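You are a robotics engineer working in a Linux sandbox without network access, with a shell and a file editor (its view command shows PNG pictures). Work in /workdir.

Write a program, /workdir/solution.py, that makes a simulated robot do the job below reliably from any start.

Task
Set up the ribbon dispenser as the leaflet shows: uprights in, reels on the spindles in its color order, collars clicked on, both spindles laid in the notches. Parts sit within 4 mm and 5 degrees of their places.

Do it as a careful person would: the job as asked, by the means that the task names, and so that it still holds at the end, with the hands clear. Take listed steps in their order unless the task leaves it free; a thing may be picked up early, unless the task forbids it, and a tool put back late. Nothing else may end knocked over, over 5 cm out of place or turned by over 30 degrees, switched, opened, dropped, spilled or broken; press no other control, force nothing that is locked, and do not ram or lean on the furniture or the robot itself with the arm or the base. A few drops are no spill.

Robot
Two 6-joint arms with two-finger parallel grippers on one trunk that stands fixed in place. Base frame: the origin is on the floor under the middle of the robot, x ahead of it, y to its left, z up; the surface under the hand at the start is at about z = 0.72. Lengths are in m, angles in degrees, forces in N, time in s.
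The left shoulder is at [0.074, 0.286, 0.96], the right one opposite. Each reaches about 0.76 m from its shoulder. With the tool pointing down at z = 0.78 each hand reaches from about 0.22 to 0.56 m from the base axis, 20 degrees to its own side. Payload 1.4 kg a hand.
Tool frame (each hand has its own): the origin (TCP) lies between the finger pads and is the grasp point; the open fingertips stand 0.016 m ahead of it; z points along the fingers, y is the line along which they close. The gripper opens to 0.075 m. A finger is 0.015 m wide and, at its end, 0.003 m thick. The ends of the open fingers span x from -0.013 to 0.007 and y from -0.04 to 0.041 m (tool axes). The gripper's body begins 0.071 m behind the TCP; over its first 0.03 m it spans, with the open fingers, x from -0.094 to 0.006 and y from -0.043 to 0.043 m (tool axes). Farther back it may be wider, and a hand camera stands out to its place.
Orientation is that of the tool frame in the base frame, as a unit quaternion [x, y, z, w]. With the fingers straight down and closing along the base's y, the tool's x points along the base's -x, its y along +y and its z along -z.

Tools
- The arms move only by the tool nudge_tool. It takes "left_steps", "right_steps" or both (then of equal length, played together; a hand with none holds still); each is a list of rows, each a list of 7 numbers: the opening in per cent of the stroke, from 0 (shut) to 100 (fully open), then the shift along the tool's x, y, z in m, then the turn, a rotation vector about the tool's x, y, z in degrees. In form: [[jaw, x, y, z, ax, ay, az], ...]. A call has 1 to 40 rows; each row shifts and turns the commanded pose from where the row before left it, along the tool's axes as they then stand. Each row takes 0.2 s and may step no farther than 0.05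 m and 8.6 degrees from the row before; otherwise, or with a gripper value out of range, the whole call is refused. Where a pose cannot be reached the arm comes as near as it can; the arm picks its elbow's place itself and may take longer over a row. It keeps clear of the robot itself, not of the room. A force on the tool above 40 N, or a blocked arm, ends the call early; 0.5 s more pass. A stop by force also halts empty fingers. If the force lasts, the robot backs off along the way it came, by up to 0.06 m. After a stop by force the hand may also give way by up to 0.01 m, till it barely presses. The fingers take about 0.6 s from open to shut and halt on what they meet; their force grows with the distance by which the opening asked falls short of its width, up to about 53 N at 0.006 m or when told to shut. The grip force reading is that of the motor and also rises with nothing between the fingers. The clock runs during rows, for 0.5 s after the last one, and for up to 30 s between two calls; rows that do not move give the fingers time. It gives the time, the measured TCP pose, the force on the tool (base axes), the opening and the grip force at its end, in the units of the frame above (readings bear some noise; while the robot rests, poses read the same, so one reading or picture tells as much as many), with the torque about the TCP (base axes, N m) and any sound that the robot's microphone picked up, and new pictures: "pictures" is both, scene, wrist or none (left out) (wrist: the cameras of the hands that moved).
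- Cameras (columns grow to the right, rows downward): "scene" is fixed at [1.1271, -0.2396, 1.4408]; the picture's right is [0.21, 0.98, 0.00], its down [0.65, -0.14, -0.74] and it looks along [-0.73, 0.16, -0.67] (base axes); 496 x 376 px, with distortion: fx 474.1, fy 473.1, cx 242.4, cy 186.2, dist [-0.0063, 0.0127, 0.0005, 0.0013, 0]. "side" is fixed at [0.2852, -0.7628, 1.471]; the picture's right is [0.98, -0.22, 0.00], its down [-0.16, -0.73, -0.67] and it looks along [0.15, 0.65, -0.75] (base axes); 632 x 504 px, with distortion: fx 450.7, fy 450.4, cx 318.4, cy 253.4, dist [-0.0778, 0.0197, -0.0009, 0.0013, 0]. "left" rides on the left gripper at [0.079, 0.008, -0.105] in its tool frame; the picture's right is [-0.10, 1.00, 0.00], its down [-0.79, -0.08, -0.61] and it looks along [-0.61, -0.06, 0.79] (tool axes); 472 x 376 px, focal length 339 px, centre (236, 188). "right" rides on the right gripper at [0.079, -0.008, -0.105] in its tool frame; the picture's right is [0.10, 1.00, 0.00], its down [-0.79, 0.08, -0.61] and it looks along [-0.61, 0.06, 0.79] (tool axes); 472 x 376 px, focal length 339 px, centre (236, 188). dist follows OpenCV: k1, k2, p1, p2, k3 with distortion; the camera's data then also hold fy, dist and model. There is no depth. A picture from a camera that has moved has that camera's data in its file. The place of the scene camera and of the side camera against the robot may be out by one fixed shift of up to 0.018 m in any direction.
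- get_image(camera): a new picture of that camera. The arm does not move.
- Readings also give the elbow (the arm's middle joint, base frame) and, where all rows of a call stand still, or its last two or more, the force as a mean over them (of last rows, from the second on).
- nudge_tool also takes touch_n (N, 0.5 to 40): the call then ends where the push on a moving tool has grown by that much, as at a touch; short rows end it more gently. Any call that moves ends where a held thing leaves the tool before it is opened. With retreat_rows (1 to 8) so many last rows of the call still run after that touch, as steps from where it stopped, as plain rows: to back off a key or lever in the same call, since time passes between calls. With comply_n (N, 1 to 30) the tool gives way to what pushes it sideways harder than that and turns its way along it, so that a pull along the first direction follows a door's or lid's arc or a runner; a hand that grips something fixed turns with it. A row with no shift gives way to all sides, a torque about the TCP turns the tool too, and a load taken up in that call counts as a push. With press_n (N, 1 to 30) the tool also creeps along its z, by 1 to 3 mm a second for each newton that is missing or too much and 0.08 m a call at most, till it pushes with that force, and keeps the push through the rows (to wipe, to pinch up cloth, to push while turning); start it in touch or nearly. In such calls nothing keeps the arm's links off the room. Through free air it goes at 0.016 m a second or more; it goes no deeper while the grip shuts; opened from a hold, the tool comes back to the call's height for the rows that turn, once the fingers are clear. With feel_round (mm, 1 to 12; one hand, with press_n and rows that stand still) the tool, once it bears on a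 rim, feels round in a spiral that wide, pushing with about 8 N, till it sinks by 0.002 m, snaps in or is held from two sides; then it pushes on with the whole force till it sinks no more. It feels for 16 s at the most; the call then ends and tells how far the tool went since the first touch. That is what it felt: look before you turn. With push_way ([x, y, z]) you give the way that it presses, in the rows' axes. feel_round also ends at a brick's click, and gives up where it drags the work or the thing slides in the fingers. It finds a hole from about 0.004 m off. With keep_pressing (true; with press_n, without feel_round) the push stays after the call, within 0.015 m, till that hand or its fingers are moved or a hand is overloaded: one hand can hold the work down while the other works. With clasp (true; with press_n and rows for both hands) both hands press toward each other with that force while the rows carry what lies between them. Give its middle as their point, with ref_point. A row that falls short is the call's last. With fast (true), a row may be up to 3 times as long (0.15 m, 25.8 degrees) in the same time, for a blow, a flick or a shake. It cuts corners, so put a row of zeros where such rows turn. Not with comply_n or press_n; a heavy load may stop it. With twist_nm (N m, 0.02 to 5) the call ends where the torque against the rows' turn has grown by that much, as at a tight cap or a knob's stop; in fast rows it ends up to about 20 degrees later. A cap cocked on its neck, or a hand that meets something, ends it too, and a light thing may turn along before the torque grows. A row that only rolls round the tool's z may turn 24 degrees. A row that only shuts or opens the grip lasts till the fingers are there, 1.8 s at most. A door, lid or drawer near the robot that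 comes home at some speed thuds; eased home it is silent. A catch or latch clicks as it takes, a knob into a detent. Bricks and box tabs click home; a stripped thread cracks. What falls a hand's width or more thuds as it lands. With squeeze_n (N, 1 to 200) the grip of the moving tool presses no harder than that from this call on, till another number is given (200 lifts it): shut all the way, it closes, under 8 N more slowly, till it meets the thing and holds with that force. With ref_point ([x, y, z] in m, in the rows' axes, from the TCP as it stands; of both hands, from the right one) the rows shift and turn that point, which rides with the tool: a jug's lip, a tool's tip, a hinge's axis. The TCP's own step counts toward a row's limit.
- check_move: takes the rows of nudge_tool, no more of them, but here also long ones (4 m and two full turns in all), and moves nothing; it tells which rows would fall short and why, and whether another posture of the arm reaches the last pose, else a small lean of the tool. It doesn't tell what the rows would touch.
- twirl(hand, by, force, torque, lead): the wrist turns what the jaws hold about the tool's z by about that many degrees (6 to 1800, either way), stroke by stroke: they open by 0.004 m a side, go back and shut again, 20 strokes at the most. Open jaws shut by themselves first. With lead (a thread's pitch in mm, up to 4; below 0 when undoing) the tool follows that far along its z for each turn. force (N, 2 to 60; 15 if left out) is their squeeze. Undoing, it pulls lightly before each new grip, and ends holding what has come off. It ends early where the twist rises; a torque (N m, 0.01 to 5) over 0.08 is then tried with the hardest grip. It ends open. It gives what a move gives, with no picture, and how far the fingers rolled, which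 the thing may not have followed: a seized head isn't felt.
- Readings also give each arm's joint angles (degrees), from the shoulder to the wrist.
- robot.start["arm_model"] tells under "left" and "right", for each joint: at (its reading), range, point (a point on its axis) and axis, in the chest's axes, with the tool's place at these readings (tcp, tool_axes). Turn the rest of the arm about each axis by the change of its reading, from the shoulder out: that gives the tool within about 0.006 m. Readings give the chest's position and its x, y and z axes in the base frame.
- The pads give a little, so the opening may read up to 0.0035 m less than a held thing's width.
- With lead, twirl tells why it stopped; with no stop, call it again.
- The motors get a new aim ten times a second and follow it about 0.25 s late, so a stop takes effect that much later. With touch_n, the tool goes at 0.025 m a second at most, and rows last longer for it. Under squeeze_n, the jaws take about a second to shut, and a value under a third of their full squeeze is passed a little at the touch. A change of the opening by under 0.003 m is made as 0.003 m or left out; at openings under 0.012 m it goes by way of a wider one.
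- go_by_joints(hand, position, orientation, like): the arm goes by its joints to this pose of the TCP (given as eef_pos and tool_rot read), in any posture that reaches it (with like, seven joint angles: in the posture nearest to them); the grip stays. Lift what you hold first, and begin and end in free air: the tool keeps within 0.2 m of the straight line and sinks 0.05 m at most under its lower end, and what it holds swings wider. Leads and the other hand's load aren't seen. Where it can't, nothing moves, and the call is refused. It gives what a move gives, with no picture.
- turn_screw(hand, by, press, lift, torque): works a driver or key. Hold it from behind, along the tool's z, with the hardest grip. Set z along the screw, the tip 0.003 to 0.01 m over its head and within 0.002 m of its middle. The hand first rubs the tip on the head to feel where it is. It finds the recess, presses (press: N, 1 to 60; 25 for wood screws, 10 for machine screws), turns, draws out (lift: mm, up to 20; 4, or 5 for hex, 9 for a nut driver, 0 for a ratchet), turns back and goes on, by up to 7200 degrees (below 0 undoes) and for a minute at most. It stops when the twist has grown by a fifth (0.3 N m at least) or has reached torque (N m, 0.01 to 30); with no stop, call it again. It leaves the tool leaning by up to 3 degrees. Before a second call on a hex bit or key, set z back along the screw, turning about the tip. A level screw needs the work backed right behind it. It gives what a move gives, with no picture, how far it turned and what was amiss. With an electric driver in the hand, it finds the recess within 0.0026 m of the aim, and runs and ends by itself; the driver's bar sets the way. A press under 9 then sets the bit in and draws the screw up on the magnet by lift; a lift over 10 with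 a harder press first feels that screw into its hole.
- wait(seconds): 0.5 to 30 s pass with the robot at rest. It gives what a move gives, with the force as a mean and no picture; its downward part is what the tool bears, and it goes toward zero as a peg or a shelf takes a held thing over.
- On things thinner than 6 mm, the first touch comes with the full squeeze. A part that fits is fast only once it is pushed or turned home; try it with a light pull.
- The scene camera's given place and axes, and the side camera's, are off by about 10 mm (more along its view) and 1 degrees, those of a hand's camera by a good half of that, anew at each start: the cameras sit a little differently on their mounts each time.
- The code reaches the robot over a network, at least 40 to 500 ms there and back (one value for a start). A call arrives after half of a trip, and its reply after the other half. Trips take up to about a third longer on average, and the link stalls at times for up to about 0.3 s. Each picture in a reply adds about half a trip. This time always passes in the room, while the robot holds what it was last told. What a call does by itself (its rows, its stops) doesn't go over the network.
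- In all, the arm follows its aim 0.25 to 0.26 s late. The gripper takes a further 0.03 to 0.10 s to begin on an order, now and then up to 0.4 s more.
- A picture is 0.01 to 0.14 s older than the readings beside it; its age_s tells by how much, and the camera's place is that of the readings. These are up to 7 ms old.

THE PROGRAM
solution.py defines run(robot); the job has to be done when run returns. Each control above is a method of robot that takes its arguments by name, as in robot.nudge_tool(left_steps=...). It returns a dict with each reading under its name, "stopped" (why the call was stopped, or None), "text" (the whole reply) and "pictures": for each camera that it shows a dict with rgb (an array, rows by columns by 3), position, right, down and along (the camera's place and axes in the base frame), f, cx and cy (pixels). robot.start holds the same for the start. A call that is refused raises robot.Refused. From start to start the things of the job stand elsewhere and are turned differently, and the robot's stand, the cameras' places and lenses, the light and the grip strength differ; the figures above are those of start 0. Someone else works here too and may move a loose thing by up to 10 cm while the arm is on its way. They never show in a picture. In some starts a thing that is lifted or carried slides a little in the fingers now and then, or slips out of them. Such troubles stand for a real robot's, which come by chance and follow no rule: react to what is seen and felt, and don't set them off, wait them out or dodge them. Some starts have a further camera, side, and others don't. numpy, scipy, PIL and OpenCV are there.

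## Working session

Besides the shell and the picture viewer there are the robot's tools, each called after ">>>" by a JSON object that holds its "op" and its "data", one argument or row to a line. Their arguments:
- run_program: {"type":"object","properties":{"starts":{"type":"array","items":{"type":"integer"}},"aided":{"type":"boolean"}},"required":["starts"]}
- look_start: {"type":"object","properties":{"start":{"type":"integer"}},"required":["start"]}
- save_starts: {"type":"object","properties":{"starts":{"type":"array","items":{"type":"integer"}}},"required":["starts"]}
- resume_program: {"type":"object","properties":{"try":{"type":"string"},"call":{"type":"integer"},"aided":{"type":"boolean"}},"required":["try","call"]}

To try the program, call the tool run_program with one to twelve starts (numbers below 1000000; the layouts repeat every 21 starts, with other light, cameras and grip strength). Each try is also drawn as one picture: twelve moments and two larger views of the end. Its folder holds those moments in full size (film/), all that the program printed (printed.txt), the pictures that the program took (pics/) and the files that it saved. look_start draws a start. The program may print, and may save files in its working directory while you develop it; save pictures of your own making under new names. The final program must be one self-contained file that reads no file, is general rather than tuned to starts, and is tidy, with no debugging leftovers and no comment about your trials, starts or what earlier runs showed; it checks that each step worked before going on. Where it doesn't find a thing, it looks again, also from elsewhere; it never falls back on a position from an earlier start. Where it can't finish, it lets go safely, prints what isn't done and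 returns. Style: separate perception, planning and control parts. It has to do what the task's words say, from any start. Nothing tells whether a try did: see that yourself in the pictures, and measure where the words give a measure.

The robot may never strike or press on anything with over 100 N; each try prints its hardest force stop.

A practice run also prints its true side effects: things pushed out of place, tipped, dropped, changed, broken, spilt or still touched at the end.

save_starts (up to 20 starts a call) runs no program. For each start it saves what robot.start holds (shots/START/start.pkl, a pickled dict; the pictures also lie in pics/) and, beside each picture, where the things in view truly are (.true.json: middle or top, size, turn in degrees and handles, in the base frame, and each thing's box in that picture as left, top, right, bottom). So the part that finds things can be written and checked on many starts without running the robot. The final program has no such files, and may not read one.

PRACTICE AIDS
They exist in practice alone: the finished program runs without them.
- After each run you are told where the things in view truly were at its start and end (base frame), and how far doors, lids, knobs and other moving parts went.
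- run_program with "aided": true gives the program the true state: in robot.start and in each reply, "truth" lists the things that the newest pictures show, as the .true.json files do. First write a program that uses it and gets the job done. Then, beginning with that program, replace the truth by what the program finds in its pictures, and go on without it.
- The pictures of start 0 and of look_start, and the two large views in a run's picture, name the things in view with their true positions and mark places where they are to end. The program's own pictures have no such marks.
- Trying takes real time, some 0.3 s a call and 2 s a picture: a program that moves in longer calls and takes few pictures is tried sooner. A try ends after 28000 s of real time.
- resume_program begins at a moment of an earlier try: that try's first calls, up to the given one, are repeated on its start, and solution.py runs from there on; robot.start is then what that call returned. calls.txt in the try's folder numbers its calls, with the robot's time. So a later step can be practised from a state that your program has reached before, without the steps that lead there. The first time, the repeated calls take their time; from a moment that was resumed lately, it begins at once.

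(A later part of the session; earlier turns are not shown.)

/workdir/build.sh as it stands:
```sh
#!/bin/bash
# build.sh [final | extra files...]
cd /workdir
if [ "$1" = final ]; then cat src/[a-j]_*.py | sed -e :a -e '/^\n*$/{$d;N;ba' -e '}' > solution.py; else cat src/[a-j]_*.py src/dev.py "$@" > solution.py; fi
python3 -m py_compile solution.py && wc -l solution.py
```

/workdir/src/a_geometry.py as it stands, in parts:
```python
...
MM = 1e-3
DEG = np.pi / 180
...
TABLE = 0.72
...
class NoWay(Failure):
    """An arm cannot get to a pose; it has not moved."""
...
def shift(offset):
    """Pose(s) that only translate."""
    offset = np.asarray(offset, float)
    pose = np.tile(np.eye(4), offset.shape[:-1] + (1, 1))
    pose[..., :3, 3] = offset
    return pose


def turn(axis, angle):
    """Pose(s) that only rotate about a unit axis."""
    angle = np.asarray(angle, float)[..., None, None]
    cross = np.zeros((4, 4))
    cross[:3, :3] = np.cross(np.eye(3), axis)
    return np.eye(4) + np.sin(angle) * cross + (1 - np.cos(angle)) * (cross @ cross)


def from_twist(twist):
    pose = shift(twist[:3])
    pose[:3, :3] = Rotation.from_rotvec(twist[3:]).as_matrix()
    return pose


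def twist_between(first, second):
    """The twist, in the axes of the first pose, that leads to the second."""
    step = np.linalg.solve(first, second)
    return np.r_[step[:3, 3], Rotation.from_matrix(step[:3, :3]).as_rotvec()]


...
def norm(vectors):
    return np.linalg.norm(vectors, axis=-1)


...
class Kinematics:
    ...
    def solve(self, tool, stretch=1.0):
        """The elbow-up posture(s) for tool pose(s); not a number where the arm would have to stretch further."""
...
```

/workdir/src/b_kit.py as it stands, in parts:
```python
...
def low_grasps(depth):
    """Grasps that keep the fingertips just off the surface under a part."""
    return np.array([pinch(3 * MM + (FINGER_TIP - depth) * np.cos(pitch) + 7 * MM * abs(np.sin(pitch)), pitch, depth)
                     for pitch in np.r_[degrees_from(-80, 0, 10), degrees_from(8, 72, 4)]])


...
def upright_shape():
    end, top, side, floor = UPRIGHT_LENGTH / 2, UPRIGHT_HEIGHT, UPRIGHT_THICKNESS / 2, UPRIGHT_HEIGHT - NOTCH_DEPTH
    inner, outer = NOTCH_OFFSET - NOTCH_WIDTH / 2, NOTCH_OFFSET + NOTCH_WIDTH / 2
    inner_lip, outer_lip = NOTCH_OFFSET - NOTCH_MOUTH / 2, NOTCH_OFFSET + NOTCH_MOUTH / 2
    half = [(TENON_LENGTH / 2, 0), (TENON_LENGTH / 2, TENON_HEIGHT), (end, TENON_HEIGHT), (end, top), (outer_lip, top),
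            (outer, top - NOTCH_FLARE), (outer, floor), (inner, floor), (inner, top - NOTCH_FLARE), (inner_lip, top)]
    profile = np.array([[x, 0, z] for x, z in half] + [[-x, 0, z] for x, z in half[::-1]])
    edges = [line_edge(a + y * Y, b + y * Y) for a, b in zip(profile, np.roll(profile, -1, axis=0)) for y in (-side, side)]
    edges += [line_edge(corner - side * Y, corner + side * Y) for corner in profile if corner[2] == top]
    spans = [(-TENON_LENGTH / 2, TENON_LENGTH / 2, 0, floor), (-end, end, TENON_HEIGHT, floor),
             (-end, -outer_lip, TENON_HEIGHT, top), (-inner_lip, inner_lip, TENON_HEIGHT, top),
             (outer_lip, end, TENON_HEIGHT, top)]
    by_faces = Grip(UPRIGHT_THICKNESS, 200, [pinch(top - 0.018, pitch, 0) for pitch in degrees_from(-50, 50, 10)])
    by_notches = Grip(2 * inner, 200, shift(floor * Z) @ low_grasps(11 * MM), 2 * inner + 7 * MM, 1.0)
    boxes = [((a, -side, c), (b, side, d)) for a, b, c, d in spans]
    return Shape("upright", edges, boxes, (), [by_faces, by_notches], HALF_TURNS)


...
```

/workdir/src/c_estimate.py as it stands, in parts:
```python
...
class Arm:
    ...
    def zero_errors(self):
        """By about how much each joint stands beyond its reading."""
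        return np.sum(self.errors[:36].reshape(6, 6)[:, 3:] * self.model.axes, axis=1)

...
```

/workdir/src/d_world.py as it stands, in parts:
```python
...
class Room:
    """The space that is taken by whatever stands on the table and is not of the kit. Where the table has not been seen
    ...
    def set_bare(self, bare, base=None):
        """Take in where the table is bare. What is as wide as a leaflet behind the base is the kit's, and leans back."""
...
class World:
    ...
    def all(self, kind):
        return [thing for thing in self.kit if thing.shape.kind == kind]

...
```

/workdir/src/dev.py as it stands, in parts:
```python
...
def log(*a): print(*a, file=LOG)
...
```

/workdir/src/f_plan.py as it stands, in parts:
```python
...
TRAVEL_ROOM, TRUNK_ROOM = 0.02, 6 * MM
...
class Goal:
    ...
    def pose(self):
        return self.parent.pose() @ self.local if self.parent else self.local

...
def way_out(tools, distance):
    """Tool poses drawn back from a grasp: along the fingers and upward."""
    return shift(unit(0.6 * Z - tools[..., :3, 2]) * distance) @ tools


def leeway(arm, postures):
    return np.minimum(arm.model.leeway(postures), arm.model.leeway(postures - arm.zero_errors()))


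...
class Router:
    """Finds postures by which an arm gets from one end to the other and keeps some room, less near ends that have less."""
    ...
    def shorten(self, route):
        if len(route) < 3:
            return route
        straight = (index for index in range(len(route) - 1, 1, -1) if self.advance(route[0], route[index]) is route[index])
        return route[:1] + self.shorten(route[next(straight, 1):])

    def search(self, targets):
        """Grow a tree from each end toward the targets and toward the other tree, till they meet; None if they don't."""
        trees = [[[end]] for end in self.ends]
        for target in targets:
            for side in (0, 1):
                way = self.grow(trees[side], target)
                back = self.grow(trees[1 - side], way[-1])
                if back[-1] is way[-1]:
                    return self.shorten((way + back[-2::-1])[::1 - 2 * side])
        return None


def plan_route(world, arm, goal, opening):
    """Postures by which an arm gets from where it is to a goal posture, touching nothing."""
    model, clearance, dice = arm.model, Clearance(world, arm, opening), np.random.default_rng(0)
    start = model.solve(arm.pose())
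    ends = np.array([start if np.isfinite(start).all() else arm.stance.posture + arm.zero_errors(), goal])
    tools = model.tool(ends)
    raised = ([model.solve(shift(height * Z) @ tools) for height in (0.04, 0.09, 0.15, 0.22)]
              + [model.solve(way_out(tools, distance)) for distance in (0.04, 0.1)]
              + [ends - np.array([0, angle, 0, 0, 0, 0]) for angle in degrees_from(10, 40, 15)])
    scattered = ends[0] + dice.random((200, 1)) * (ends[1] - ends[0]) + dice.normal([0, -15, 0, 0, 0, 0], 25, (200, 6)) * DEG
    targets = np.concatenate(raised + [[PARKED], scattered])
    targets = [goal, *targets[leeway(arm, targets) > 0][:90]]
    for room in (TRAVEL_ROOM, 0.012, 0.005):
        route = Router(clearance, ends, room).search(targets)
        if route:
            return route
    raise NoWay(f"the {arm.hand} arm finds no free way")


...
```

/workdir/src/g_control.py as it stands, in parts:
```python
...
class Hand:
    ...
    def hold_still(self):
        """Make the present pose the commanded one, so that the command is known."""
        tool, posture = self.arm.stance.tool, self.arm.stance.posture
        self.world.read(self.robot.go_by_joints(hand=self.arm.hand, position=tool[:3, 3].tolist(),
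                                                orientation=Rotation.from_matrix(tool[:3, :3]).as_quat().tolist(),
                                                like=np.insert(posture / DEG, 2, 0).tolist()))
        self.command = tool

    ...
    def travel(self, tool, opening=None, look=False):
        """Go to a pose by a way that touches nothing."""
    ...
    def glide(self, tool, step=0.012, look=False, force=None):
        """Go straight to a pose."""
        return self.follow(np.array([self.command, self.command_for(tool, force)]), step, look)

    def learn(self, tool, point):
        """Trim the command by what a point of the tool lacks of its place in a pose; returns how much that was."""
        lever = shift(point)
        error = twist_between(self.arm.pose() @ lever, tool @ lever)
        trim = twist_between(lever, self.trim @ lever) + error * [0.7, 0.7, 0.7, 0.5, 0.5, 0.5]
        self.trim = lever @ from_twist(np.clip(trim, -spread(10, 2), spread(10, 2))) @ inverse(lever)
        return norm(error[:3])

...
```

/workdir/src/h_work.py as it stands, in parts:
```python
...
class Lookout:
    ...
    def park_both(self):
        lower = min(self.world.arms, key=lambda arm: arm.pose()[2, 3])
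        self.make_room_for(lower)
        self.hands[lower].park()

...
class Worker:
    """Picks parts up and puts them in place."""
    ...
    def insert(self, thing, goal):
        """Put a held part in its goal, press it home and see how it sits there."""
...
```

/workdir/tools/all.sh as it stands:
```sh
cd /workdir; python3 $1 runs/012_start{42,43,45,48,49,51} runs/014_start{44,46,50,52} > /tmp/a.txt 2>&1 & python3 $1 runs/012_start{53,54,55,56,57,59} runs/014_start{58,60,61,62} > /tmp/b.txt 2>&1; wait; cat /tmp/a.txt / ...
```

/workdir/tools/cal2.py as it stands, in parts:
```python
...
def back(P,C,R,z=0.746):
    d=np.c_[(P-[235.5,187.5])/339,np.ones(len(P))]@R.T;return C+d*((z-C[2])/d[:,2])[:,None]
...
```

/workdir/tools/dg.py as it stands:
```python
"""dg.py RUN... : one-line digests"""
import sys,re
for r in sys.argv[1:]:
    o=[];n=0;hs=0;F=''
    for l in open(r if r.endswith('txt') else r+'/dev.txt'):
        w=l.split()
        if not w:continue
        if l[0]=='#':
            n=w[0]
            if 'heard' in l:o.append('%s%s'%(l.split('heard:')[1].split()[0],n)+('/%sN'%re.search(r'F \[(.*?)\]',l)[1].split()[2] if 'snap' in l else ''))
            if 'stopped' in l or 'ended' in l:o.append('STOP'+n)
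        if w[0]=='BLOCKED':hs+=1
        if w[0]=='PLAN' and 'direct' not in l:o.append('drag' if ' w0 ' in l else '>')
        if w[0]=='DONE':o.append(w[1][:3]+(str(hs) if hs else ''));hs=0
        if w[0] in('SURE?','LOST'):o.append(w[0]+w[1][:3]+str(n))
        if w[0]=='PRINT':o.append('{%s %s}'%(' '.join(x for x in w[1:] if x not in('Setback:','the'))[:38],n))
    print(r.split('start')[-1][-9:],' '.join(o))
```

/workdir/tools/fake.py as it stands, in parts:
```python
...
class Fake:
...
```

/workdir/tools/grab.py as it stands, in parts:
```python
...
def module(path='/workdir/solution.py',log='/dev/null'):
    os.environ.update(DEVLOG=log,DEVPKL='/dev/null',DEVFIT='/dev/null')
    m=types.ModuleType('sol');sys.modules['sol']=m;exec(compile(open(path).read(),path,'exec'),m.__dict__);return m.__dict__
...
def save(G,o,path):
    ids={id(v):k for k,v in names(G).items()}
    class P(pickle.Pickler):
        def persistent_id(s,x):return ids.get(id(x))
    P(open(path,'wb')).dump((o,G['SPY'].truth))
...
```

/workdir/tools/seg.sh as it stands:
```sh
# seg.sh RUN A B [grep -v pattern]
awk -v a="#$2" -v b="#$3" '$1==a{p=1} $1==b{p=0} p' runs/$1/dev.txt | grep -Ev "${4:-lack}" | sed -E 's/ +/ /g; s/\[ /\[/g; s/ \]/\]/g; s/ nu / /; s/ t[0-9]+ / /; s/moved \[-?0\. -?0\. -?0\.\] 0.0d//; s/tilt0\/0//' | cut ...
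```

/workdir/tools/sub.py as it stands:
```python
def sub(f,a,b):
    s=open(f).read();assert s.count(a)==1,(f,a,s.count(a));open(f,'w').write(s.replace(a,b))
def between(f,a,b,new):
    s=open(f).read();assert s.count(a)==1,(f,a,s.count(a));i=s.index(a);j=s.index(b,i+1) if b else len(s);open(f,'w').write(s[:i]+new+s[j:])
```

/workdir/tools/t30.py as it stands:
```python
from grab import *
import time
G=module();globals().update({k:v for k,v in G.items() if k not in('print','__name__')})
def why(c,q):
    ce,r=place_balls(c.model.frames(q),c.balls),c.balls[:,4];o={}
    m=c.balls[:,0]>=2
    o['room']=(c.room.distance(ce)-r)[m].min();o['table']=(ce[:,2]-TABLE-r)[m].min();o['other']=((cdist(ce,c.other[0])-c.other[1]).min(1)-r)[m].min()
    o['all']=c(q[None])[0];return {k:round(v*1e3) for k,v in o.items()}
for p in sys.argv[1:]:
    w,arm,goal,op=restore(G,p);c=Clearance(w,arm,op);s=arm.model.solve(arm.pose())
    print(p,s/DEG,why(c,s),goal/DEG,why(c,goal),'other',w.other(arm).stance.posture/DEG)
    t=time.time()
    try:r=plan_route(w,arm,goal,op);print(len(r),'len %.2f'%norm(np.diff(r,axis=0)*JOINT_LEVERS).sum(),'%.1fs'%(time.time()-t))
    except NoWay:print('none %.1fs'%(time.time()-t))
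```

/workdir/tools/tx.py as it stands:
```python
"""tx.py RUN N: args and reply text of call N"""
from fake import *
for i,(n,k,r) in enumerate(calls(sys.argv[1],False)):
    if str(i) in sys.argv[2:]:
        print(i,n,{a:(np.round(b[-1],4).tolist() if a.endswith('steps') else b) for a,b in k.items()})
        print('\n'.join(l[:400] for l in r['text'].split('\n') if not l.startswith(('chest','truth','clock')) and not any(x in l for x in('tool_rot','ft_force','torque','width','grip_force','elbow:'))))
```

>>> {"op": "run_program", "data": {
  "starts": [63,65,67,69,71,77,80,82],
  "aided": true
}}

```text
start 63: the program ran to its end; ended at 1257 s after 525 calls; force stops 0; side effects: none; picture: runs/016_start63/film.png
truly, at the start (base frame, m): ribbon dispenser base middle [0.5, -0.07, 0.731], turned -90.0 degrees; notched upright middle [0.404, 0.27, 0.765], turned -68.0 degrees; notched upright middle [0.444, 0.287, 0.765], turned -68.0 degrees; ribbon spindle middle [0.647, 0.109, 0.731], turned -37.0 degrees; satin reel middle [0.319, -0.042, 0.733], turned -83.0 degrees; satin reel middle [0.293, -0.486, 0.733], turned 45.0 degrees; satin reel middle [0.641, -0.078, 0.733], turned -132.0 degrees; satin reel middle [0.309, -0.227, 0.733], turned -112.0 degrees; satin reel middle [0.655, 0.034, 0.733], turned -175.0 degrees; ribbon spindle middle [0.361, 0.056, 0.731], turned -70.0 degrees; satin reel middle [0.417, -0.327, 0.733], turned 135.0 degrees; satin reel middle [0.3, -0.14, 0.733], turned -86.0 degrees; satin reel middle [0.538, -0.322, 0.733], turned 64.0 degrees; satin reel middle [0.263, 0.059, 0.733], turned 105.0 degrees; satin reel middle [0.31, -0.378, 0.733], turned -95.0 degrees; spindle collar middle [0.468,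 -0.219, 0.726], turned 51.0 degrees
truly, at the end (base frame, m): ribbon dispenser base middle [0.5, -0.07, 0.731], turned -90.0 degrees; notched upright middle [0.499, -0.154, 0.765], turned 0.0 degrees; notched upright middle [0.499, 0.014, 0.765], turned 0.0 degrees; ribbon spindle middle [0.462, -0.068, 0.786], turned 0.0 degrees; satin reel middle [0.462, -0.013, 0.785], turned 180.0 degrees; satin reel middle [0.462, -0.039, 0.785], turned 0.0 degrees; satin reel middle [0.462, -0.067, 0.785], turned -180.0 degrees; satin reel middle [0.462, -0.094, 0.785], turned 180.0 degrees; satin reel middle [0.462, -0.12, 0.785], turned 0.0 degrees; ribbon spindle middle [0.538, -0.068, 0.786], turned 0.0 degrees; satin reel middle [0.538, -0.013, 0.784], turned 180.0 degrees; satin reel middle [0.538, -0.039, 0.784], turned 180.0 degrees; satin reel middle [0.538, -0.068, 0.785], turned 0.0 degrees; satin reel middle [0.538, -0.094, 0.784], turned 0.0 degrees; satin reel middle [0.538, -0.12, 0.785], turned 180.0 degrees; spindle collar middle [0.462, -0.139, 0.786], turned 0.0 degrees
The dispenser is set up.

start 65: the program ran to its end; ended at 2129 s after 841 calls; force stops 0; side effects: none; picture: runs/016_start65/film.png
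truly, at the start (base frame, m): ribbon dispenser base middle [0.461, 0.088, 0.731], turned -83.0 degrees; notched upright middle [0.227, 0.351, 0.765], turned -85.0 degrees; notched upright middle [0.271, 0.355, 0.765], turned -85.0 degrees; ribbon spindle middle [0.449, 0.41, 0.731], turned 89.0 degrees; satin reel middle [0.205, 0.103, 0.733], turned -134.0 degrees; satin reel middle [0.337, -0.101, 0.733], turned -76.0 degrees; satin reel middle [0.613, -0.106, 0.733], turned -103.0 degrees; satin reel middle [0.328, -0.195, 0.733], turned -93.0 degrees; satin reel middle [0.443, -0.118, 0.733], turned 174.0 degrees; ribbon spindle middle [0.605, 0.199, 0.731], turned -8.0 degrees; satin reel middle [0.219, -0.065, 0.733], turned -70.0 degrees; satin reel middle [0.323, 0.089, 0.733], turned 87.0 degrees; satin reel middle [0.506, -0.203, 0.733], turned 162.0 degrees; satin reel middle [0.289, 0.218, 0.733], turned 180.0 degrees; satin reel middle [0.226, -0.169, 0.733], turned -94.0 degrees; spindle collar middle [0.326, -0.001, 0.726], turned 96.0 degrees
truly, at the end (base frame, m): ribbon dispenser base middle [0.461, 0.088, 0.731], turned -83.0 degrees; notched upright middle [0.472, 0.005, 0.765], turned -173.0 degrees; notched upright middle [0.451, 0.172, 0.765], turned -173.0 degrees; ribbon spindle middle [0.499, 0.099, 0.803], turned 12.0 degrees; satin reel middle [0.227, -0.002, 0.748], turned 89.0 degrees; satin reel middle [0.253, -0.002, 0.748], turned 89.0 degrees; satin reel middle [0.279, -0.002, 0.748], turned 89.0 degrees; satin reel middle [0.307, -0.003, 0.748], turned 89.0 degrees; satin reel middle [0.334, -0.003, 0.748], turned -91.0 degrees; ribbon spindle middle [0.283, -0.002, 0.747], turned 89.0 degrees; satin reel middle [0.492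, 0.153, 0.812], turned 12.0 degrees; satin reel middle [0.494, 0.128, 0.807], turned 19.0 degrees; satin reel middle [0.498, 0.102, 0.802], turned -160.0 degrees; satin reel middle [0.502, 0.075, 0.797], turned 0.0 degrees; satin reel middle [0.505, 0.049, 0.792], turned 179.0 degrees; spindle collar middle [0.507, 0.03, 0.79], turned 8.0 degrees
Stopped, because the spindle does not go in. Not done: spindles laid in the notches.

start 67: the program ran to its end; ended at 1295 s after 569 calls; force stops 0; side effects: none; picture: runs/016_start67/film.png
truly, at the start (base frame, m): ribbon dispenser base middle [0.45, -0.07, 0.731], turned -90.0 degrees; notched upright middle [0.251, 0.193, 0.765], turned -69.0 degrees; notched upright middle [0.292, 0.209, 0.765], turned -69.0 degrees; ribbon spindle middle [0.588, -0.032, 0.731], turned -153.0 degrees; satin reel middle [0.247, -0.042, 0.733], turned -22.0 degrees; satin reel middle [0.598, -0.297, 0.733], turned 2.0 degrees; satin reel middle [0.521, -0.23, 0.733], turned -93.0 degrees; satin reel middle [0.252, -0.259, 0.733], turned 66.0 degrees; satin reel middle [0.6, -0.202, 0.733], turned 97.0 degrees; ribbon spindle middle [0.582, 0.132, 0.731], turned -66.0 degrees; satin reel middle [0.501, -0.336, 0.733], turned 134.0 degrees; satin reel middle [0.307, -0.166, 0.733], turned -88.0 degrees; satin reel middle [0.347, -0.291, 0.733], turned 174.0 degrees; satin reel middle [0.236, 0.057, 0.733], turned -77.0 degrees; satin reel middle [0.241, -0.358, 0.733], turned 154.0 degrees; spindle collar middle [0.458, -0.249, 0.726], turned -1.0 degrees
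truly, at the end (base frame, m): ribbon dispenser base middle [0.45, -0.07, 0.731], turned -90.0 degrees; notched upright middle [0.451, -0.154, 0.765], turned -180.0 degrees; notched upright middle [0.45, 0.014, 0.765], turned 0.0 degrees; ribbon spindle middle [0.413, -0.067, 0.803], turned -4.0 degrees; satin reel middle [0.413, -0.013, 0.811], turned -12.0 degrees; satin reel middle [0.413, -0.038, 0.807], turned -12.0 degrees; satin reel middle [0.413, -0.064, 0.802], turned 158.0 degrees; satin reel middle [0.413, -0.092, 0.797], turned -50.0 degrees; satin reel middle [0.413, -0.118, 0.792], turned -171.0 degrees; ribbon spindle middle [0.489, -0.068, 0.786], turned -180.0 degrees; satin reel middle [0.488, -0.013, 0.784], turned -180.0 degrees; satin reel middle [0.489, -0.039, 0.785], turned -180.0 degrees; satin reel middle [0.489, -0.068, 0.785], turned -180.0 degrees; satin reel middle [0.489, -0.094, 0.784], turned -180.0 degrees; satin reel middle [0.489, -0.12, 0.785], turned -180.0 degrees; spindle collar middle [0.489, -0.139, 0.786], turned 0.0 degrees
The dispenser is set up.

start 69: the program ran to its end; ended at 1676 s after 638 calls; force stops 0; side effects: none; picture: runs/016_start69/film.png
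truly, at the start (base frame, m): ribbon dispenser base middle [0.552, 0.09, 0.731], turned -85.0 degrees; notched upright middle [0.347, 0.33, 0.765], turned -73.0 degrees; notched upright middle [0.389, 0.343, 0.765], turned -73.0 degrees; ribbon spindle middle [0.677, 0.164, 0.731], turned -136.0 degrees; satin reel middle [0.285, 0.108, 0.733], turned -77.0 degrees; satin reel middle [0.429, -0.094, 0.733], turned -103.0 degrees; satin reel middle [0.617, -0.19, 0.733], turned 128.0 degrees; satin reel middle [0.331, -0.074, 0.733], turned -100.0 degrees; satin reel middle [0.56, -0.09, 0.733], turned -83.0 degrees; ribbon spindle middle [0.581, 0.383, 0.731], turned 102.0 degrees; satin reel middle [0.512, -0.19, 0.733], turned -95.0 degrees; satin reel middle [0.338, 0.027, 0.733], turned -91.0 degrees; satin reel middle [0.401, -0.194, 0.733], turned -86.0 degrees; satin reel middle [0.321, 0.205, 0.733], turned -93.0 degrees; satin reel middle [0.312, -0.171, 0.733], turned -23.0 degrees; spindle collar middle [0.713, 0.009, 0.726], turned -167.0 degrees
truly, at the end (base frame, m): ribbon dispenser base middle [0.537, 0.091, 0.731], turned -84.0 degrees; notched upright middle [0.547, 0.007, 0.765], turned 6.0 degrees; notched upright middle [0.528, 0.174, 0.765], turned 6.0 degrees; ribbon spindle middle [0.499, 0.089, 0.803], turned 16.0 degrees; satin reel middle [0.493, 0.143, 0.812], turned 21.0 degrees; satin reel middle [0.496, 0.118, 0.807], turned 161.0 degrees; satin reel middle [0.499, 0.092, 0.802], turned -163.0 degrees; satin reel middle [0.502, 0.065, 0.797], turned 145.0 degrees; satin reel middle [0.505, 0.039, 0.792], turned 175.0 degrees; ribbon spindle middle [0.575, 0.096, 0.803], turned 162.0 degrees; satin reel middle [0.569, 0.151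, 0.811], turned -169.0 degrees; satin reel middle [0.572, 0.125, 0.806], turned -175.0 degrees; satin reel middle [0.575, 0.099, 0.802], turned -177.0 degrees; satin reel middle [0.578, 0.072, 0.797], turned -172.0 degrees; satin reel middle [0.581, 0.046, 0.792], turned 88.0 degrees; spindle collar middle [0.583, 0.027, 0.79], turned -78.0 degrees
The dispenser is set up.

start 71: the program ran to its end; ended at 909 s after 323 calls; force stops 0; side effects: none; picture: runs/016_start71/film.png
truly, at the start (base frame, m): ribbon dispenser base middle [0.45, 0.08, 0.731], turned -90.0 degrees; notched upright middle [0.246, 0.392, 0.765], turned -100.0 degrees; notched upright middle [0.289, 0.385, 0.765], turned -100.0 degrees; ribbon spindle middle [0.481, 0.23, 0.731], turned -95.0 degrees; satin reel middle [0.305, 0.056, 0.733], turned -128.0 degrees; satin reel middle [0.319, -0.047, 0.733], turned -101.0 degrees; satin reel middle [0.6, -0.062, 0.733], turned 144.0 degrees; satin reel middle [0.212, -0.071, 0.733], turned -42.0 degrees; satin reel middle [0.552, -0.191, 0.733], turned 160.0 degrees; ribbon spindle middle [0.628, 0.093, 0.731], turned 1.0 degrees; satin reel middle [0.36, -0.164, 0.733], turned -148.0 degrees; satin reel middle [0.211, 0.027, 0.733], turned -19.0 degrees; satin reel middle [0.252, -0.317, 0.733], turned 27.0 degrees; satin reel middle [0.269, 0.174, 0.733], turned 123.0 degrees; satin reel middle [0.264, -0.218, 0.733], turned -71.0 degrees; spindle collar middle [0.525, -0.112, 0.726], turned 175.0 degrees
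truly, at the end (base frame, m): ribbon dispenser base middle [0.45, 0.08, 0.731], turned -90.0 degrees; notched upright middle [0.451, -0.004, 0.765], turned 180.0 degrees; notched upright middle [0.451, 0.163, 0.765], turned 180.0 degrees; ribbon spindle middle [0.374, 0.293, 0.822], turned 176.0 degrees; satin reel middle [0.495, 0.295, 0.767], turned -82.0 degrees; satin reel middle [0.495, 0.294, 0.793], turned -56.0 degrees; satin reel middle [0.319, -0.001, 0.733], turned 158.0 degrees; satin reel middle [0.212, -0.071, 0.733], turned -42.0 degrees; satin reel middle [0.552, -0.191, 0.733], turned 160.0 degrees; ribbon spindle middle [0.495, 0.295, 0.822], turned -26.0 degrees; satin reel middle [0.375, 0.294, 0.767], turned -133.0 degrees; satin reel middle [0.374, 0.294, 0.793], turned 12.0 degrees; satin reel middle [0.374, 0.294, 0.819], turned 111.0 degrees; satin reel middle [0.374, 0.293, 0.845], turned -163.0 degrees; satin reel middle [0.375, 0.292, 0.871], turned 5.0 degrees; spindle collar middle [0.525, -0.112, 0.726], turned 175.0 degrees
Stopped, because the right arm finds no free way. Not done: reels on the spindles; collars clicked on; spindles laid in the notches.
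Could not withdraw, because the right arm finds no free way.

start 77: the program ran to its end; ended at 357 s after 115 calls; force stops 0; side effects: none; picture: runs/016_start77/film.png
truly, at the start (base frame, m): ribbon dispenser base middle [0.654, 0.006, 0.731], turned 138.0 degrees; notched upright middle [0.364, 0.236, 0.765], turned -101.0 degrees; notched upright middle [0.407, 0.227, 0.765], turned -101.0 degrees; ribbon spindle middle [0.727, 0.236, 0.731], turned 54.0 degrees; satin reel middle [0.373, 0.072, 0.733], turned -94.0 degrees; satin reel middle [0.422, -0.363, 0.733], turned 74.0 degrees; satin reel middle [0.644, -0.186, 0.733], turned 101.0 degrees; satin reel middle [0.418, -0.176, 0.733], turned -79.0 degrees; satin reel middle [0.734, -0.29, 0.733], turned 105.0 degrees; ribbon spindle middle [0.575, 0.262, 0.731], turned -178.0 degrees; satin reel middle [0.606, -0.286, 0.733], turned -154.0 degrees; satin reel middle [0.39, -0.018, 0.733], turned -83.0 degrees; satin reel middle [0.518, -0.211, 0.733], turned -89.0 degrees; satin reel middle [0.468, 0.1, 0.733], turned 2.0 degrees; satin reel middle [0.366, -0.271, 0.733], turned -90.0 degrees; spindle collar middle [0.48, -0.069, 0.726], turned -14.0 degrees
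truly, at the end (base frame, m): ribbon dispenser base middle [0.655, 0.007, 0.731], turned 138.0 degrees; notched upright middle [0.593, 0.063, 0.765], turned -132.0 degrees; notched upright middle [0.406, 0.227, 0.765], turned -101.0 degrees; ribbon spindle middle [0.727, 0.236, 0.731], turned 54.0 degrees; satin reel middle [0.373, 0.072, 0.733], turned -94.0 degrees; satin reel middle [0.422, -0.363, 0.733], turned 74.0 degrees; satin reel middle [0.644, -0.186, 0.733], turned 101.0 degrees; satin reel middle [0.418, -0.176, 0.733], turned -79.0 degrees; satin reel middle [0.695, -0.287, 0.733], turned 103.0 degrees; ribbon spindle middle [0.575, 0.262, 0.731], turned -178.0 degrees; satin reel middle [0.606, -0.286, 0.733], turned -154.0 degrees; satin reel middle [0.39, -0.018, 0.733], turned -83.0 degrees; satin reel middle [0.518, -0.211, 0.733], turned -89.0 degrees; satin reel middle [0.468, 0.1, 0.733], turned 2.0 degrees; satin reel middle [0.366, -0.271, 0.733], turned -90.0 degrees; spindle collar middle [0.48, -0.069, 0.726], turned -14.0 degrees
Stopped, because the upright is not between the fingers. Not done: uprights in; reels on the spindles; collars clicked on; spindles laid in the notches.

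start 80: the program ran to its end; ended at 332 s after 101 calls; force stops 0; side effects: none; picture: runs/016_start80/film.png
truly, at the start (base frame, m): ribbon dispenser base middle [0.565, 0.041, 0.731], turned -12.0 degrees; notched upright middle [0.304, 0.217, 0.765], turned -66.0 degrees; notched upright middle [0.344, 0.234, 0.765], turned -66.0 degrees; ribbon spindle middle [0.435, 0.195, 0.822], turned -87.0 degrees; satin reel middle [0.307, 0.011, 0.733], turned -83.0 degrees; satin reel middle [0.406, -0.166, 0.733], turned 82.0 degrees; satin reel middle [0.58, -0.199, 0.733], turned -19.0 degrees; satin reel middle [0.291, -0.216, 0.733], turned -94.0 degrees; satin reel middle [0.365, -0.088, 0.733], turned 178.0 degrees; ribbon spindle middle [0.559, 0.242, 0.822], turned -100.0 degrees; satin reel middle [0.483, -0.299, 0.733], turned 178.0 degrees; satin reel middle [0.28, -0.092, 0.733], turned -99.0 degrees; satin reel middle [0.396, -0.29, 0.733], turned 37.0 degrees; satin reel middle [0.329, 0.109, 0.733], turned -87.0 degrees; satin reel middle [0.282, -0.392, 0.733], turned -64.0 degrees; spindle collar middle [0.451, 0.34, 0.726], turned 55.0 degrees
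truly, at the end (base frame, m): ribbon dispenser base middle [0.566, 0.041, 0.731], turned -12.0 degrees; notched upright middle [0.484, 0.058, 0.765], turned -102.0 degrees; notched upright middle [0.344, 0.234, 0.765], turned -66.0 degrees; ribbon spindle middle [0.435, 0.195, 0.822], turned -87.0 degrees; satin reel middle [0.307, 0.011, 0.733], turned -83.0 degrees; satin reel middle [0.406, -0.166, 0.733], turned 82.0 degrees; satin reel middle [0.58, -0.199, 0.733], turned -19.0 degrees; satin reel middle [0.291, -0.216, 0.733], turned -94.0 degrees; satin reel middle [0.365, -0.088, 0.733], turned 178.0 degrees; ribbon spindle middle [0.559, 0.242, 0.822], turned -100.0 degrees; satin reel middle [0.483, -0.299, 0.733], turned 178.0 degrees; satin reel middle [0.28, -0.092, 0.733], turned -99.0 degrees; satin reel middle [0.396, -0.29, 0.733], turned 37.0 degrees; satin reel middle [0.329, 0.109, 0.733], turned -87.0 degrees; satin reel middle [0.282, -0.392, 0.733], turned -64.0 degrees; spindle collar middle [0.451, 0.34, 0.726], turned 55.0 degrees
Stopped, because the upright is not between the fingers. Not done: uprights in; reels on the spindles; collars clicked on; spindles laid in the notches.

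start 82: the program ran to its end; ended at 1600 s after 617 calls; force stops 0; side effects: none; picture: runs/016_start82/film.png
truly, at the start (base frame, m): ribbon dispenser base middle [0.567, -0.01, 0.731], turned -98.0 degrees; notched upright middle [0.308, 0.258, 0.765], turned -89.0 degrees; notched upright middle [0.352, 0.259, 0.765], turned -89.0 degrees; ribbon spindle middle [0.603, 0.288, 0.731], turned 124.0 degrees; satin reel middle [0.403, -0.002, 0.733], turned -76.0 degrees; satin reel middle [0.397, -0.185, 0.733], turned 134.0 degrees; satin reel middle [0.708, -0.089, 0.733], turned 87.0 degrees; satin reel middle [0.779, -0.265, 0.733], turned -94.0 degrees; satin reel middle [0.561, -0.265, 0.733], turned -3.0 degrees; ribbon spindle middle [0.476, 0.326, 0.731], turned -161.0 degrees; satin reel middle [0.35, -0.3, 0.733], turned 76.0 degrees; satin reel middle [0.323, -0.082, 0.733], turned -92.0 degrees; satin reel middle [0.445, -0.303, 0.733], turned -112.0 degrees; satin reel middle [0.332, 0.136, 0.733], turned -113.0 degrees; satin reel middle [0.674, -0.237, 0.733], turned 10.0 degrees; spindle collar middle [0.418, 0.1, 0.726], turned -19.0 degrees
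truly, at the end (base frame, m): ribbon dispenser base middle [0.567, -0.01, 0.731], turned -98.0 degrees; notched upright middle [0.555, -0.093, 0.765], turned 172.0 degrees; notched upright middle [0.578, 0.073, 0.765], turned -8.0 degrees; ribbon spindle middle [0.529, -0.004, 0.786], turned -8.0 degrees; satin reel middle [0.537, 0.05, 0.784], turned 172.0 degrees; satin reel middle [0.533, 0.025, 0.784], turned 172.0 degrees; satin reel middle [0.53, -0.002, 0.785], turned -7.0 degrees; satin reel middle [0.526, -0.028, 0.784], turned -8.0 degrees; satin reel middle [0.522, -0.056, 0.784], turned -8.0 degrees; ribbon spindle middle [0.605, -0.013, 0.786], turned -8.0 degrees; satin reel middle [0.613, 0.042, 0.785], turned -8.0 degrees; satin reel middle [0.609, 0.016, 0.784], turned 172.0 degrees; satin reel middle [0.606, -0.01, 0.785], turned 172.0 degrees; satin reel middle [0.602, -0.037, 0.785], turned 172.0 degrees; satin reel middle [0.598, -0.064, 0.784], turned -8.0 degrees; spindle collar middle [0.52, -0.075, 0.786], turned -8.0 degrees
The dispenser is set up.
```

```bash
cd /workdir; cat > tools/d.sh <<'E'
python3 /workdir/tools/dg.py "$@" | sed -E 's/ (ora|yel|gre|tea|blu|red|pin|whi|pur|bla)\b/./g; s/\{The dispenser is set up. /OK/; s/is not where it was/gone/g; s/is not between fingers/nogrip/g; s/ arm finds no free way/ noway/g; s/\{A collar took[^}]*\}/noclick/g'
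E
chmod +x tools/d.sh; tools/d.sh runs/016_start*; n=$(grep -n "PLAN" runs/016_start67/dev.txt | tail -1 | cut -d: -f1); tail -n +$n runs/016_start67/dev.txt | grep -Ev 'lack|reel True|base True|upright True|stand True' | sed -E 's/ +/ /g; s/\[ /\[/g; s/ \]/\]/g; s/ nu / /; s/ t[0-9]+ / /; s/moved \[-?0\. -?0\. -?0\.\] 0.0d//; s/tilt0\/0//; s/ w[0-9.]+ g[0-9]+//' | cut -c1-150 | tail -42
```

```text
63 > upr upr spi..... > spi. >. >... snap#412/19.9N col > snap#465/21.7N col SURE?spi#469 spi SURE?spi#496 spi SURE?spi#521 spi SURE?spi#523 spi OK#525}
65 drag >. upr upr > spi >.. >.. >. spi >.. >... snap#430/18.8N col snap#471/19.7N col SURE?spi#475 > SURE?spi#517 {spindle gone #521} SURE?spi#521 {spindle gone #524} SURE?spi#524 SURE?spi#548 spi SURE?spi#551 {spindle does not go in #616} {spindle does not go in #688} {spindle does not go in #761} {spindle does not go in #833} {Stopped, because spindle does not go i #833}
67 upr upr SURE?ora#114 spi.... >. {spindle gone #246} SURE?spi#246 spi..... snap#427/20.2N col snap#489/20.5N col SURE?spi#493 spi SURE?spi#518 SURE?spi#564 spi2 SURE?spi#566 spi SURE?spi#567 spi OK#569}
69 drag SURE?col#39 LOSTcol#47 drag col upr upr > thud#149 STOP#149 {left hand was stopped #149} LOSTspi#149 > spi >..... > {spindle nogrip #303} LOSTspi#303 {spindle gone #346} SURE?spi#346 spi1.. >... > snap#506/19.6N col > snap#561/19.N col SURE?spi#565 > SURE?spi#607 spi SURE?spi#609 SURE?spi#634 spi SURE?spi#635 spi SURE?spi#636 spi OK#638}
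71 upr upr spi >. >.... > spi.. > {a pose was out of reach #323} {right noway #323} {right noway #323} {right noway #323} {right noway #323} {Stopped, because right arm finds no fr #323} {Could not withdraw, because right arm  #323}
77 drag. > {upright nogrip #66} LOSTupr#66 {upright nogrip #80} LOSTupr#80 {upright nogrip #96} LOSTupr#96 {upright nogrip #112} {Stopped, because upright is not betwee #112} LOSTupr#112
80 > {upright nogrip #52} LOSTupr#52 {upright nogrip #66} LOSTupr#66 {upright nogrip #82} LOSTupr#82 {upright nogrip #98} {Stopped, because upright is not betwee #98} LOSTupr#98
82 >. drag. upr upr spi. {yellow reel nogrip #143} LOSTyel#143. >.. >. > spi... >. >. snap#459/16.N col snap#517/16.2N col SURE?spi#521 > spi1 SURE?spi#569 spi2 SURE?spi#613 spi SURE?spi#615 spi OK#617}
 HEIGHT spindle [-0.8 0.3 -6.5]
#557 l 6 [412.2 -56.5 808.7] F [1.5 -4.3 1.5] 
 HEIGHT spindle [-0.1 1.3 -9.3]
#558 l 5 [412.2 -56.7 804.2] F [-0.7 -0.8 4.3] 
 HEIGHT spindle [1.5 2.6 -13.6]
#559 l 7 [411.4 -57.1 804.5] F [-1.8 3.7 1.1] 
 HEIGHT spindle [0.6 2.1 -13.4]
 HEIGHT spindle [0.6 2.1 -13.4]
#560 l 5 [411.2 -56.6 799.5] F [-1.3 2. 4.6] 
 HEIGHT spindle [0.4 2.7 -18.3]
#561 l 5 [411.3 -58.1 802.8] F [-1.1 2.6 -1.5] 
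#562 l 2 [412.8 -60.8 803.9] F [1.6 -3.8 -1.2] 
#563 l 8 [394. -67.1 854.] F [0.5 1.5 -1.6] PIC
 see red reel False 0.37(2.4) 0.38(2.0) 0.60(3.3) n219  err[3. -2.4 -26.2] tilt101/90
 see pink reel False 0.16(4.9) 0.23(5.0) 0.56(4.9) n175  err[2.9 0.1 -22.2] tilt101/90
 see white reel False 0.28(3.7) 0.32(4.4) 0.61(5.3) n123  err[2.9 -3.6 -17.2] tilt101/90
 see purple reel False 0.37(3.6) 0.36(2.9) 0.49(2.7) n158  err[2.8 -7.6 -12.2] tilt101/90
#564 get_image {'camera': 'right'}
SURE? spindle 0 False
#565 l 23 [315. 415.9 1107.6] F [4. 2. 5.7] 
#566 r 18 [273.9 -57.6 911.3] F [-0.1 -0.5 1.6] PIC
 see spindle True 0.56(2.1) 0.41(1.7) 0.54(2.5) 0.63(1.2) n32 moved [0.2 -2.3 -0.1] 0.1d err[3.1 -5.5 -18.3] tilt101/90
 see red reel False 0.41(3.7) 0.40(2.9) 0.23(3.7) n107  err[3.1 -4.7 -26.3] tilt101/90
 see pink reel False 0.22(0.6) 0.30(2.8) 0.48(3.8) n189  err[3.1 -2.2 -22.3] tilt101/90
 see white reel False 0.25(1.3) 0.32(2.4) 0.60(4.3) n111  err[3.1 -5.9 -17.3] tilt101/90
 see purple reel False 0.38(2.6) 0.44(2.4) 0.61(2.9) n157  err[3.1 -9.9 -12.3] tilt101/90
DONE spindle [0.2 0. 2.2 0. 0.1 -0.]
SURE? spindle 0 False
#567 r 5 [328.2 -52.2 905.2] F [-1.7 -1.1 -0.3] PIC
 see blue reel False 0.40(1.4) 0.53(2.2) 0.46(1.6) n64  err[7.8 -5.4 -2.8] tilt90/89
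DONE spindle [-0.7 -0.4 -1.7 -0.4 0.3 -0.]
SURE? spindle 0 False
#568 r 5 [276. -59.3 907.8] F [-1.1 -0.1 -0.3] PIC
 see spindle True 0.59(1.0) 0.59(0.6) 0.40(1.7) 0.43(3.2) n27 moved [0.1 -0.3 0.1] 0.1d err[3.1 -5.7 -18.3] tilt101/90
 see red reel False 0.35(3.7) 0.33(2.8) 0.22(3.8) n109  err[3.2 -4.9 -26.2] tilt101/90
 see pink reel False 0.27(1.2) 0.28(1.4) 0.41(3.9) n190  err[3.1 -2.4 -22.2] tilt101/90
 see white reel False 0.17(1.0) 0.33(3.1) 0.59(4.4) n108  err[3.1 -6.1 -17.3] tilt101/90
 see collar True 0.56(1.4) 0.56(1.3) 0.61(0.9) n31 moved [-0.8 -0.1 -0.6] 0.2d 
DONE spindle [-0.1 -0.6 2.6 0.4 0. -0.]
#569 r 17 [310.6 -410.3 1098.5] F [3.5 0.5 3.] 
PRINT The dispenser is set up.
END calls 569 real 970 in calls 760
```

```bash
cd /workdir; python3 tools/tx.py runs/016_start71 323; tools/seg.sh 016_start71 321 325 'see|lack' | head -8; grep PLAN runs/016_start71/dev.txt | tail -5 | head -2; tools/seg.sh 016_start80 46 53 'reel|base|stand'; grep -A1 "^#149" runs/016_start69/dev.txt | cut -c1-300;  tools/seg.sh 016_start69 301 304; tools/seg.sh 016_start82 139 144 'base|stand|lack'; (python3 tools/grab.py runs/016_start71 plan_route x /tmp/g/nw71.pkl; python3 tools/t30.py /tmp/g/nw71.pkl)
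```

```text
323 nudge_tool {'right_steps': [100.0, 0.0043, -0.0037, 0.0019, 0.6287, 1.3845, 1.4528], 'pictures': 'none'}
left_eef_pos: [0.3155, 0.4107, 1.1073]
left_joint angles: [-23.5, -10.3, 0.0, 86.2, 74.0, 89.8, -0.3]
right_eef_pos: [0.1534, -0.2107, 1.5554]
right_joint angles: [25.5, -41.5, 0.0, 80.2, 1.0, 63.7, -57.5]
right hand out of reach, approached as far as the arm can: row 1 (row 1: the arm can't take that pose from this posture; short by 0.023 m and 5.0 degrees)
right joints allow a turn about the tool's z of: [0.0, 0.0]
#321 r 9 [304.8 -13.3 795.7] F [1.1 0.6 -1.8] w74.8 g0 PIC
 PLAN white reel w58 at [320.8 1.8 733.2] -0.03 0.4s left pitch 36 h20 direct
#322 r 40 [155.9 -215.2 1556.] F [-0.9 0.4 -0.4] w74.8 g0 
#323 r 26 [153.4 -210.7 1555.4] F [0.1 0.6 -0.4] w74.8 g0 
PRINT Setback: a pose was out of reach
 PLAN white reel w58 at [320.8 1.8 733.2] -0.03 0.3s left pitch 36 h20 direct
PRINT Setback: the right arm finds no free way
 PLAN white reel w58 at [320.8 1.8 733.2] -0.16 0.3s left pitch 16 h21 direct
  PLAN white reel w58 at [320.8   1.8 733.2] -0.03 0.4s left pitch 36 h20 direct
  PLAN white reel w58 at [320.8   1.8 733.2] -0.03 0.3s left pitch 36 h20 direct
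#46 r 23 [472. 8. 845.7] F [-1.3 -0.5 0.2] w75.0 g0 PIC
 see upright True 0.82(2.4) 0.82(1.7) 0.82(1.0) n108 moved [-0.1 0.1 0.2] 0.0d err[-8.3 -2.8 0.4] 
#47 r 5 [474.4 21.4 829.4] F [-2. -0.6 0.5] w75.0 g0 PIC
 see upright True 0.60(2.3) 0.83(2.4) 0.86(1.3) n105 moved [-0.4 0.1 -0.3] 0.4d err[-8.7 -2.6 0.1] 
 lack [0. 3.9 -1.8]
#48 r 4 [474.9 38.3 817.6] F [-2.8 -2. 1.5] w75.0 g0 
 lack [0.7 -2.5 -0.9]
#49 r 1 [475.7 45.3 808.1] F [-1.8 -1.9 1.7] w75.0 g0 
 lack [1.7 -1.3 -0.]
#50 r 1 [480.1 48.6 801.3] F [-2.3 -1.4 2.1] w75.0 g0 
 lack [-1.6 0.7 1.]
#51 r 1 [479.4 49.8 801.6] F [-0.6 -1. 0.9] w75.0 g0 
 lack [-0.9 -0.5 0.7]
#52 r 2 [479.7 50.4 802.4] F [-0.6 -0.1 1.5] w9.2 g51 
PRINT Setback: the upright is not between the fingers
LOST upright
#149 t445 l nu 29 [570.3 376.1 884.1] F [-2.4 -0.3  0.2] w0.0 g36 PIC heard: thud stopped in row 5 (left hand): the held thing left the tool; the commanded pose is now the measured one
PRINT Setback: the left hand was stopped
#301 l 1 [682.5 161.7 730.8] F [5.1 -2.5 -1.2] w26.7 g0 
#302 l 1 [688.8 159.1 743.7] F [-2.6 -0.4 -0.8] w26.7 g0 
#303 l 2 [688. 160.2 739.] F [3.3 -1.2 -0.3] w0.0 g41 
PRINT Setback: the spindle is not between the fingers
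LOST spindle
#139 l 6 [316.1 -71. 777.1] F [-1.9 1. 1.1] w74.4 g0 PIC
 see blue reel True 0.60(1.5) 0.74(1.2) n41 moved [-0.2 -3. 0.] 0.0d err[-3.7 -0.1 0.1] 
 see yellow reel False 0.04(0.2) 0.08(2.1) 0.07(0.8) n243  
#140 l 4 [318. -77.3 762.6] F [-3. 3.4 1.9] w74.4 g0 
#141 l 4 [319. -81.4 750.2] F [2.1 -0.8 -0.6] w74.4 g0 
#142 l 1 [320.1 -84.1 743.1] F [-1.9 2.8 1.5] w74.4 g0 
#143 l 2 [320.3 -86.3 743.7] F [0.4 1.6 0.8] w0.0 g21 
PRINT Setback: the yellow reel is not between the fingers
LOST yellow reel
saved at 323
/tmp/g/nw71.pkl [175.2 -33.   86.9 287.5 132.6 155.8] {'room': 181, 'table': 451, 'other': 444, 'all': 25} [-25. -12.  88.  72.  90.  -0.] {'room': 87, 'table': 372, 'other': 453, 'all': 25} other [-23.5 -10.3  86.2  74.   89.8  -0.3]
none 1.3s
```

```bash
cd /workdir; tools/seg.sh 016_start69 297 304 'see|trace' | tr '\n' ';'; cat > /tmp/e.py <<'E'
import sys;sys.path.insert(0,'tools')
from sub import *
P,W,D,F,C,K='src/f_plan.py','src/h_work.py','src/d_world.py','src/e_find.py','src/g_control.py','src/b_kit.py'
sub(K,"shift(floor * Z) @ low_grasps(11 * MM), 2 * inner + 7 * MM, 1.0)","shift(floor * Z) @ turn(Z, np.pi / 2) @ low_grasps(11 * MM), 2 * inner + 7 * MM, 1.0)")
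sub(P,'''    start = model.solve(arm.pose())
    ends = np.array([start if np.isfinite(start).all() else arm.stance.posture + arm.zero_errors(), goal])
''','''    start, rough = model.solve(arm.pose()), arm.stance.posture + arm.zero_errors()
    ends = np.array([start if norm(start - rough) < 30 * DEG else rough, goal])
''')
between(P,"    scattered = ends[0]","    raise NoWay(",'''    scattered = ends[0] + dice.random((300, 6)) * (ends[1] - ends[0])
    scattered += np.linspace(5, 35, 300)[:, None] * DEG * dice.normal([0, -1, 0, 0, 0, 0], 1, (300, 6))
    targets = np.concatenate(raised + [scattered])
    frames = model.frames(targets)
    in_front = np.sum((frames[:, 4, :3, 3] - model.root) * frames[:, 0, :3, 0], axis=1) > 0.12
    targets = [goal, *targets[(leeway(arm, targets) > 0) & in_front & (frames[:, 6, 2, 3] < TABLE + 0.45)][:150]]
    for room, count in ((TRAVEL_ROOM, 40), (0.013, 80), (0.006, 150)):
        route = Router(clearance, ends, room).search(targets[:count])
        if route:
            return route
''')
sub(P,'''                    return self.shorten((way + back[-2::-1])[::1 - 2 * side])
''','''                    route = self.shorten(way + back[-2::-1])
                    route = [posture for a, b in zip(route, route[1:]) for posture in np.linspace(a, b, 5)]
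                    return self.shorten(route[::-1])[::2 * side - 1]
''')
E
python3 /tmp/e.py; ./build.sh; python3 tools/t30.py /tmp/g/nw*.pkl | grep -v room
cat > tools/snap.py <<'E'
"""snap.py RUN... : pickles the world after the recorded survey to /tmp/w/N.pkl"""
from grab import *
os.makedirs('/tmp/w',exist_ok=True)
for run in [a for a in sys.argv[1:] if a.startswith('runs')]:
    n=run.split('start')[-1];G=module();f=Fake(run,G,22);L=G['Lookout'];old=L.survey
    def survey(s):
        old(s);save(G,s.world,'/tmp/w/%d.pkl'%(int(n)%21));raise End
    L.survey=survey
    try:G['run'](f)
    except End:pass
E
time bash tools/all.sh tools/snap.py
```

```text
#297 l 6 [669. 156. 771.4] F [0.7 -0.6 1.6] w26.7 g0 PIC; lack [2.9 1.6 -1.6];#298 l 4 [671.4 162. 743.4] F [6.5 -2. -1.2] w26.7 g0 ; lack [7.3 -2.9 12.6];#299 l 1 [686.1 159. 751.] F [-8.1 2.4 1.3] w26.7 g0 ; lack [-2.4 0.6 -6.9];#300 l 4 [686.7 159.9 739.8] F [-7.9 2.7 2.5] w26.7 g0 ; lack [0.3 -0.1 -3.1];#301 l 1 [682.5 161.7 730.8] F [5.1 -2.5 -1.2] w26.7 g0 ; lack [4.3 -2. 6.];#302 l 1 [688.8 159.1 743.7] F [-2.6 -0.4 -0.8] w26.7 g0 ; lack [-1.9 0.7 -7.3];#303 l 2 [688. 160.2 739.] F [3.3 -1.2 -0.3] w0.0 g41 ;PRINT Setback: the spindle is not between the fingers;LOST spindle;2293 solution.py
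2 len 0.06 0.0s
5 len 0.96 0.8s
5 len 1.21 3.6s
3 len 0.63 3.6s
2 len 0.51 0.1s
real	4m19.383s
user	8m16.957s
sys	0m9.415s
```

```bash
cd /workdir; cat > exp/e10.py <<'E'
def main(robot):
    w=Worker(robot);world=w.world
    for h in w.hands.values():h.hold_still()
    w.lookout.park_both();world.room.set_bare(np.ones(Room.CELLS[:2],bool));arm=world.arms[0];h=w.hands[arm]
    P=[shift(p)@turn(Z,y*DEG)@turn(Y,np.pi-pi*DEG) for p,y,pi in(([.68,.16,.80],-10,50),([.66,.3,.8],5,45),([.62,.0,.82],-25,45),([.5,.2,.8],0,20),([.35,.1,.8],-30,20),([.42,-.1,.82],-50,40))]
    for name,step,gain in(('12',.012,1),('3',.003,1),('1.5',.0015,1),('3g',.003,1.4)):
        R=[]
        for T in P:
            h.travel(way_out(T,.06));h.glide(way_out(T,.035));r=[h.learn(way_out(T,.035),0*Z)]
            for d in(.02,.008,0,0,0,0):
                t=way_out(T,d);h.glide(t,step);r.append(h.learn(t,0*Z))
                if gain>1 and d==0:h.learn(t@from_twist(twist_between(t,arm.pose())*.6),0*Z)
            R.append(r)
        R=np.array(R)*1e3;log('RES',name,'far',np.sqrt((R[:3]**2).mean(0)),'near',np.sqrt((R[3:]**2).mean(0)))
E
./build.sh exp/e10.py
```

```text
2307 solution.py
```

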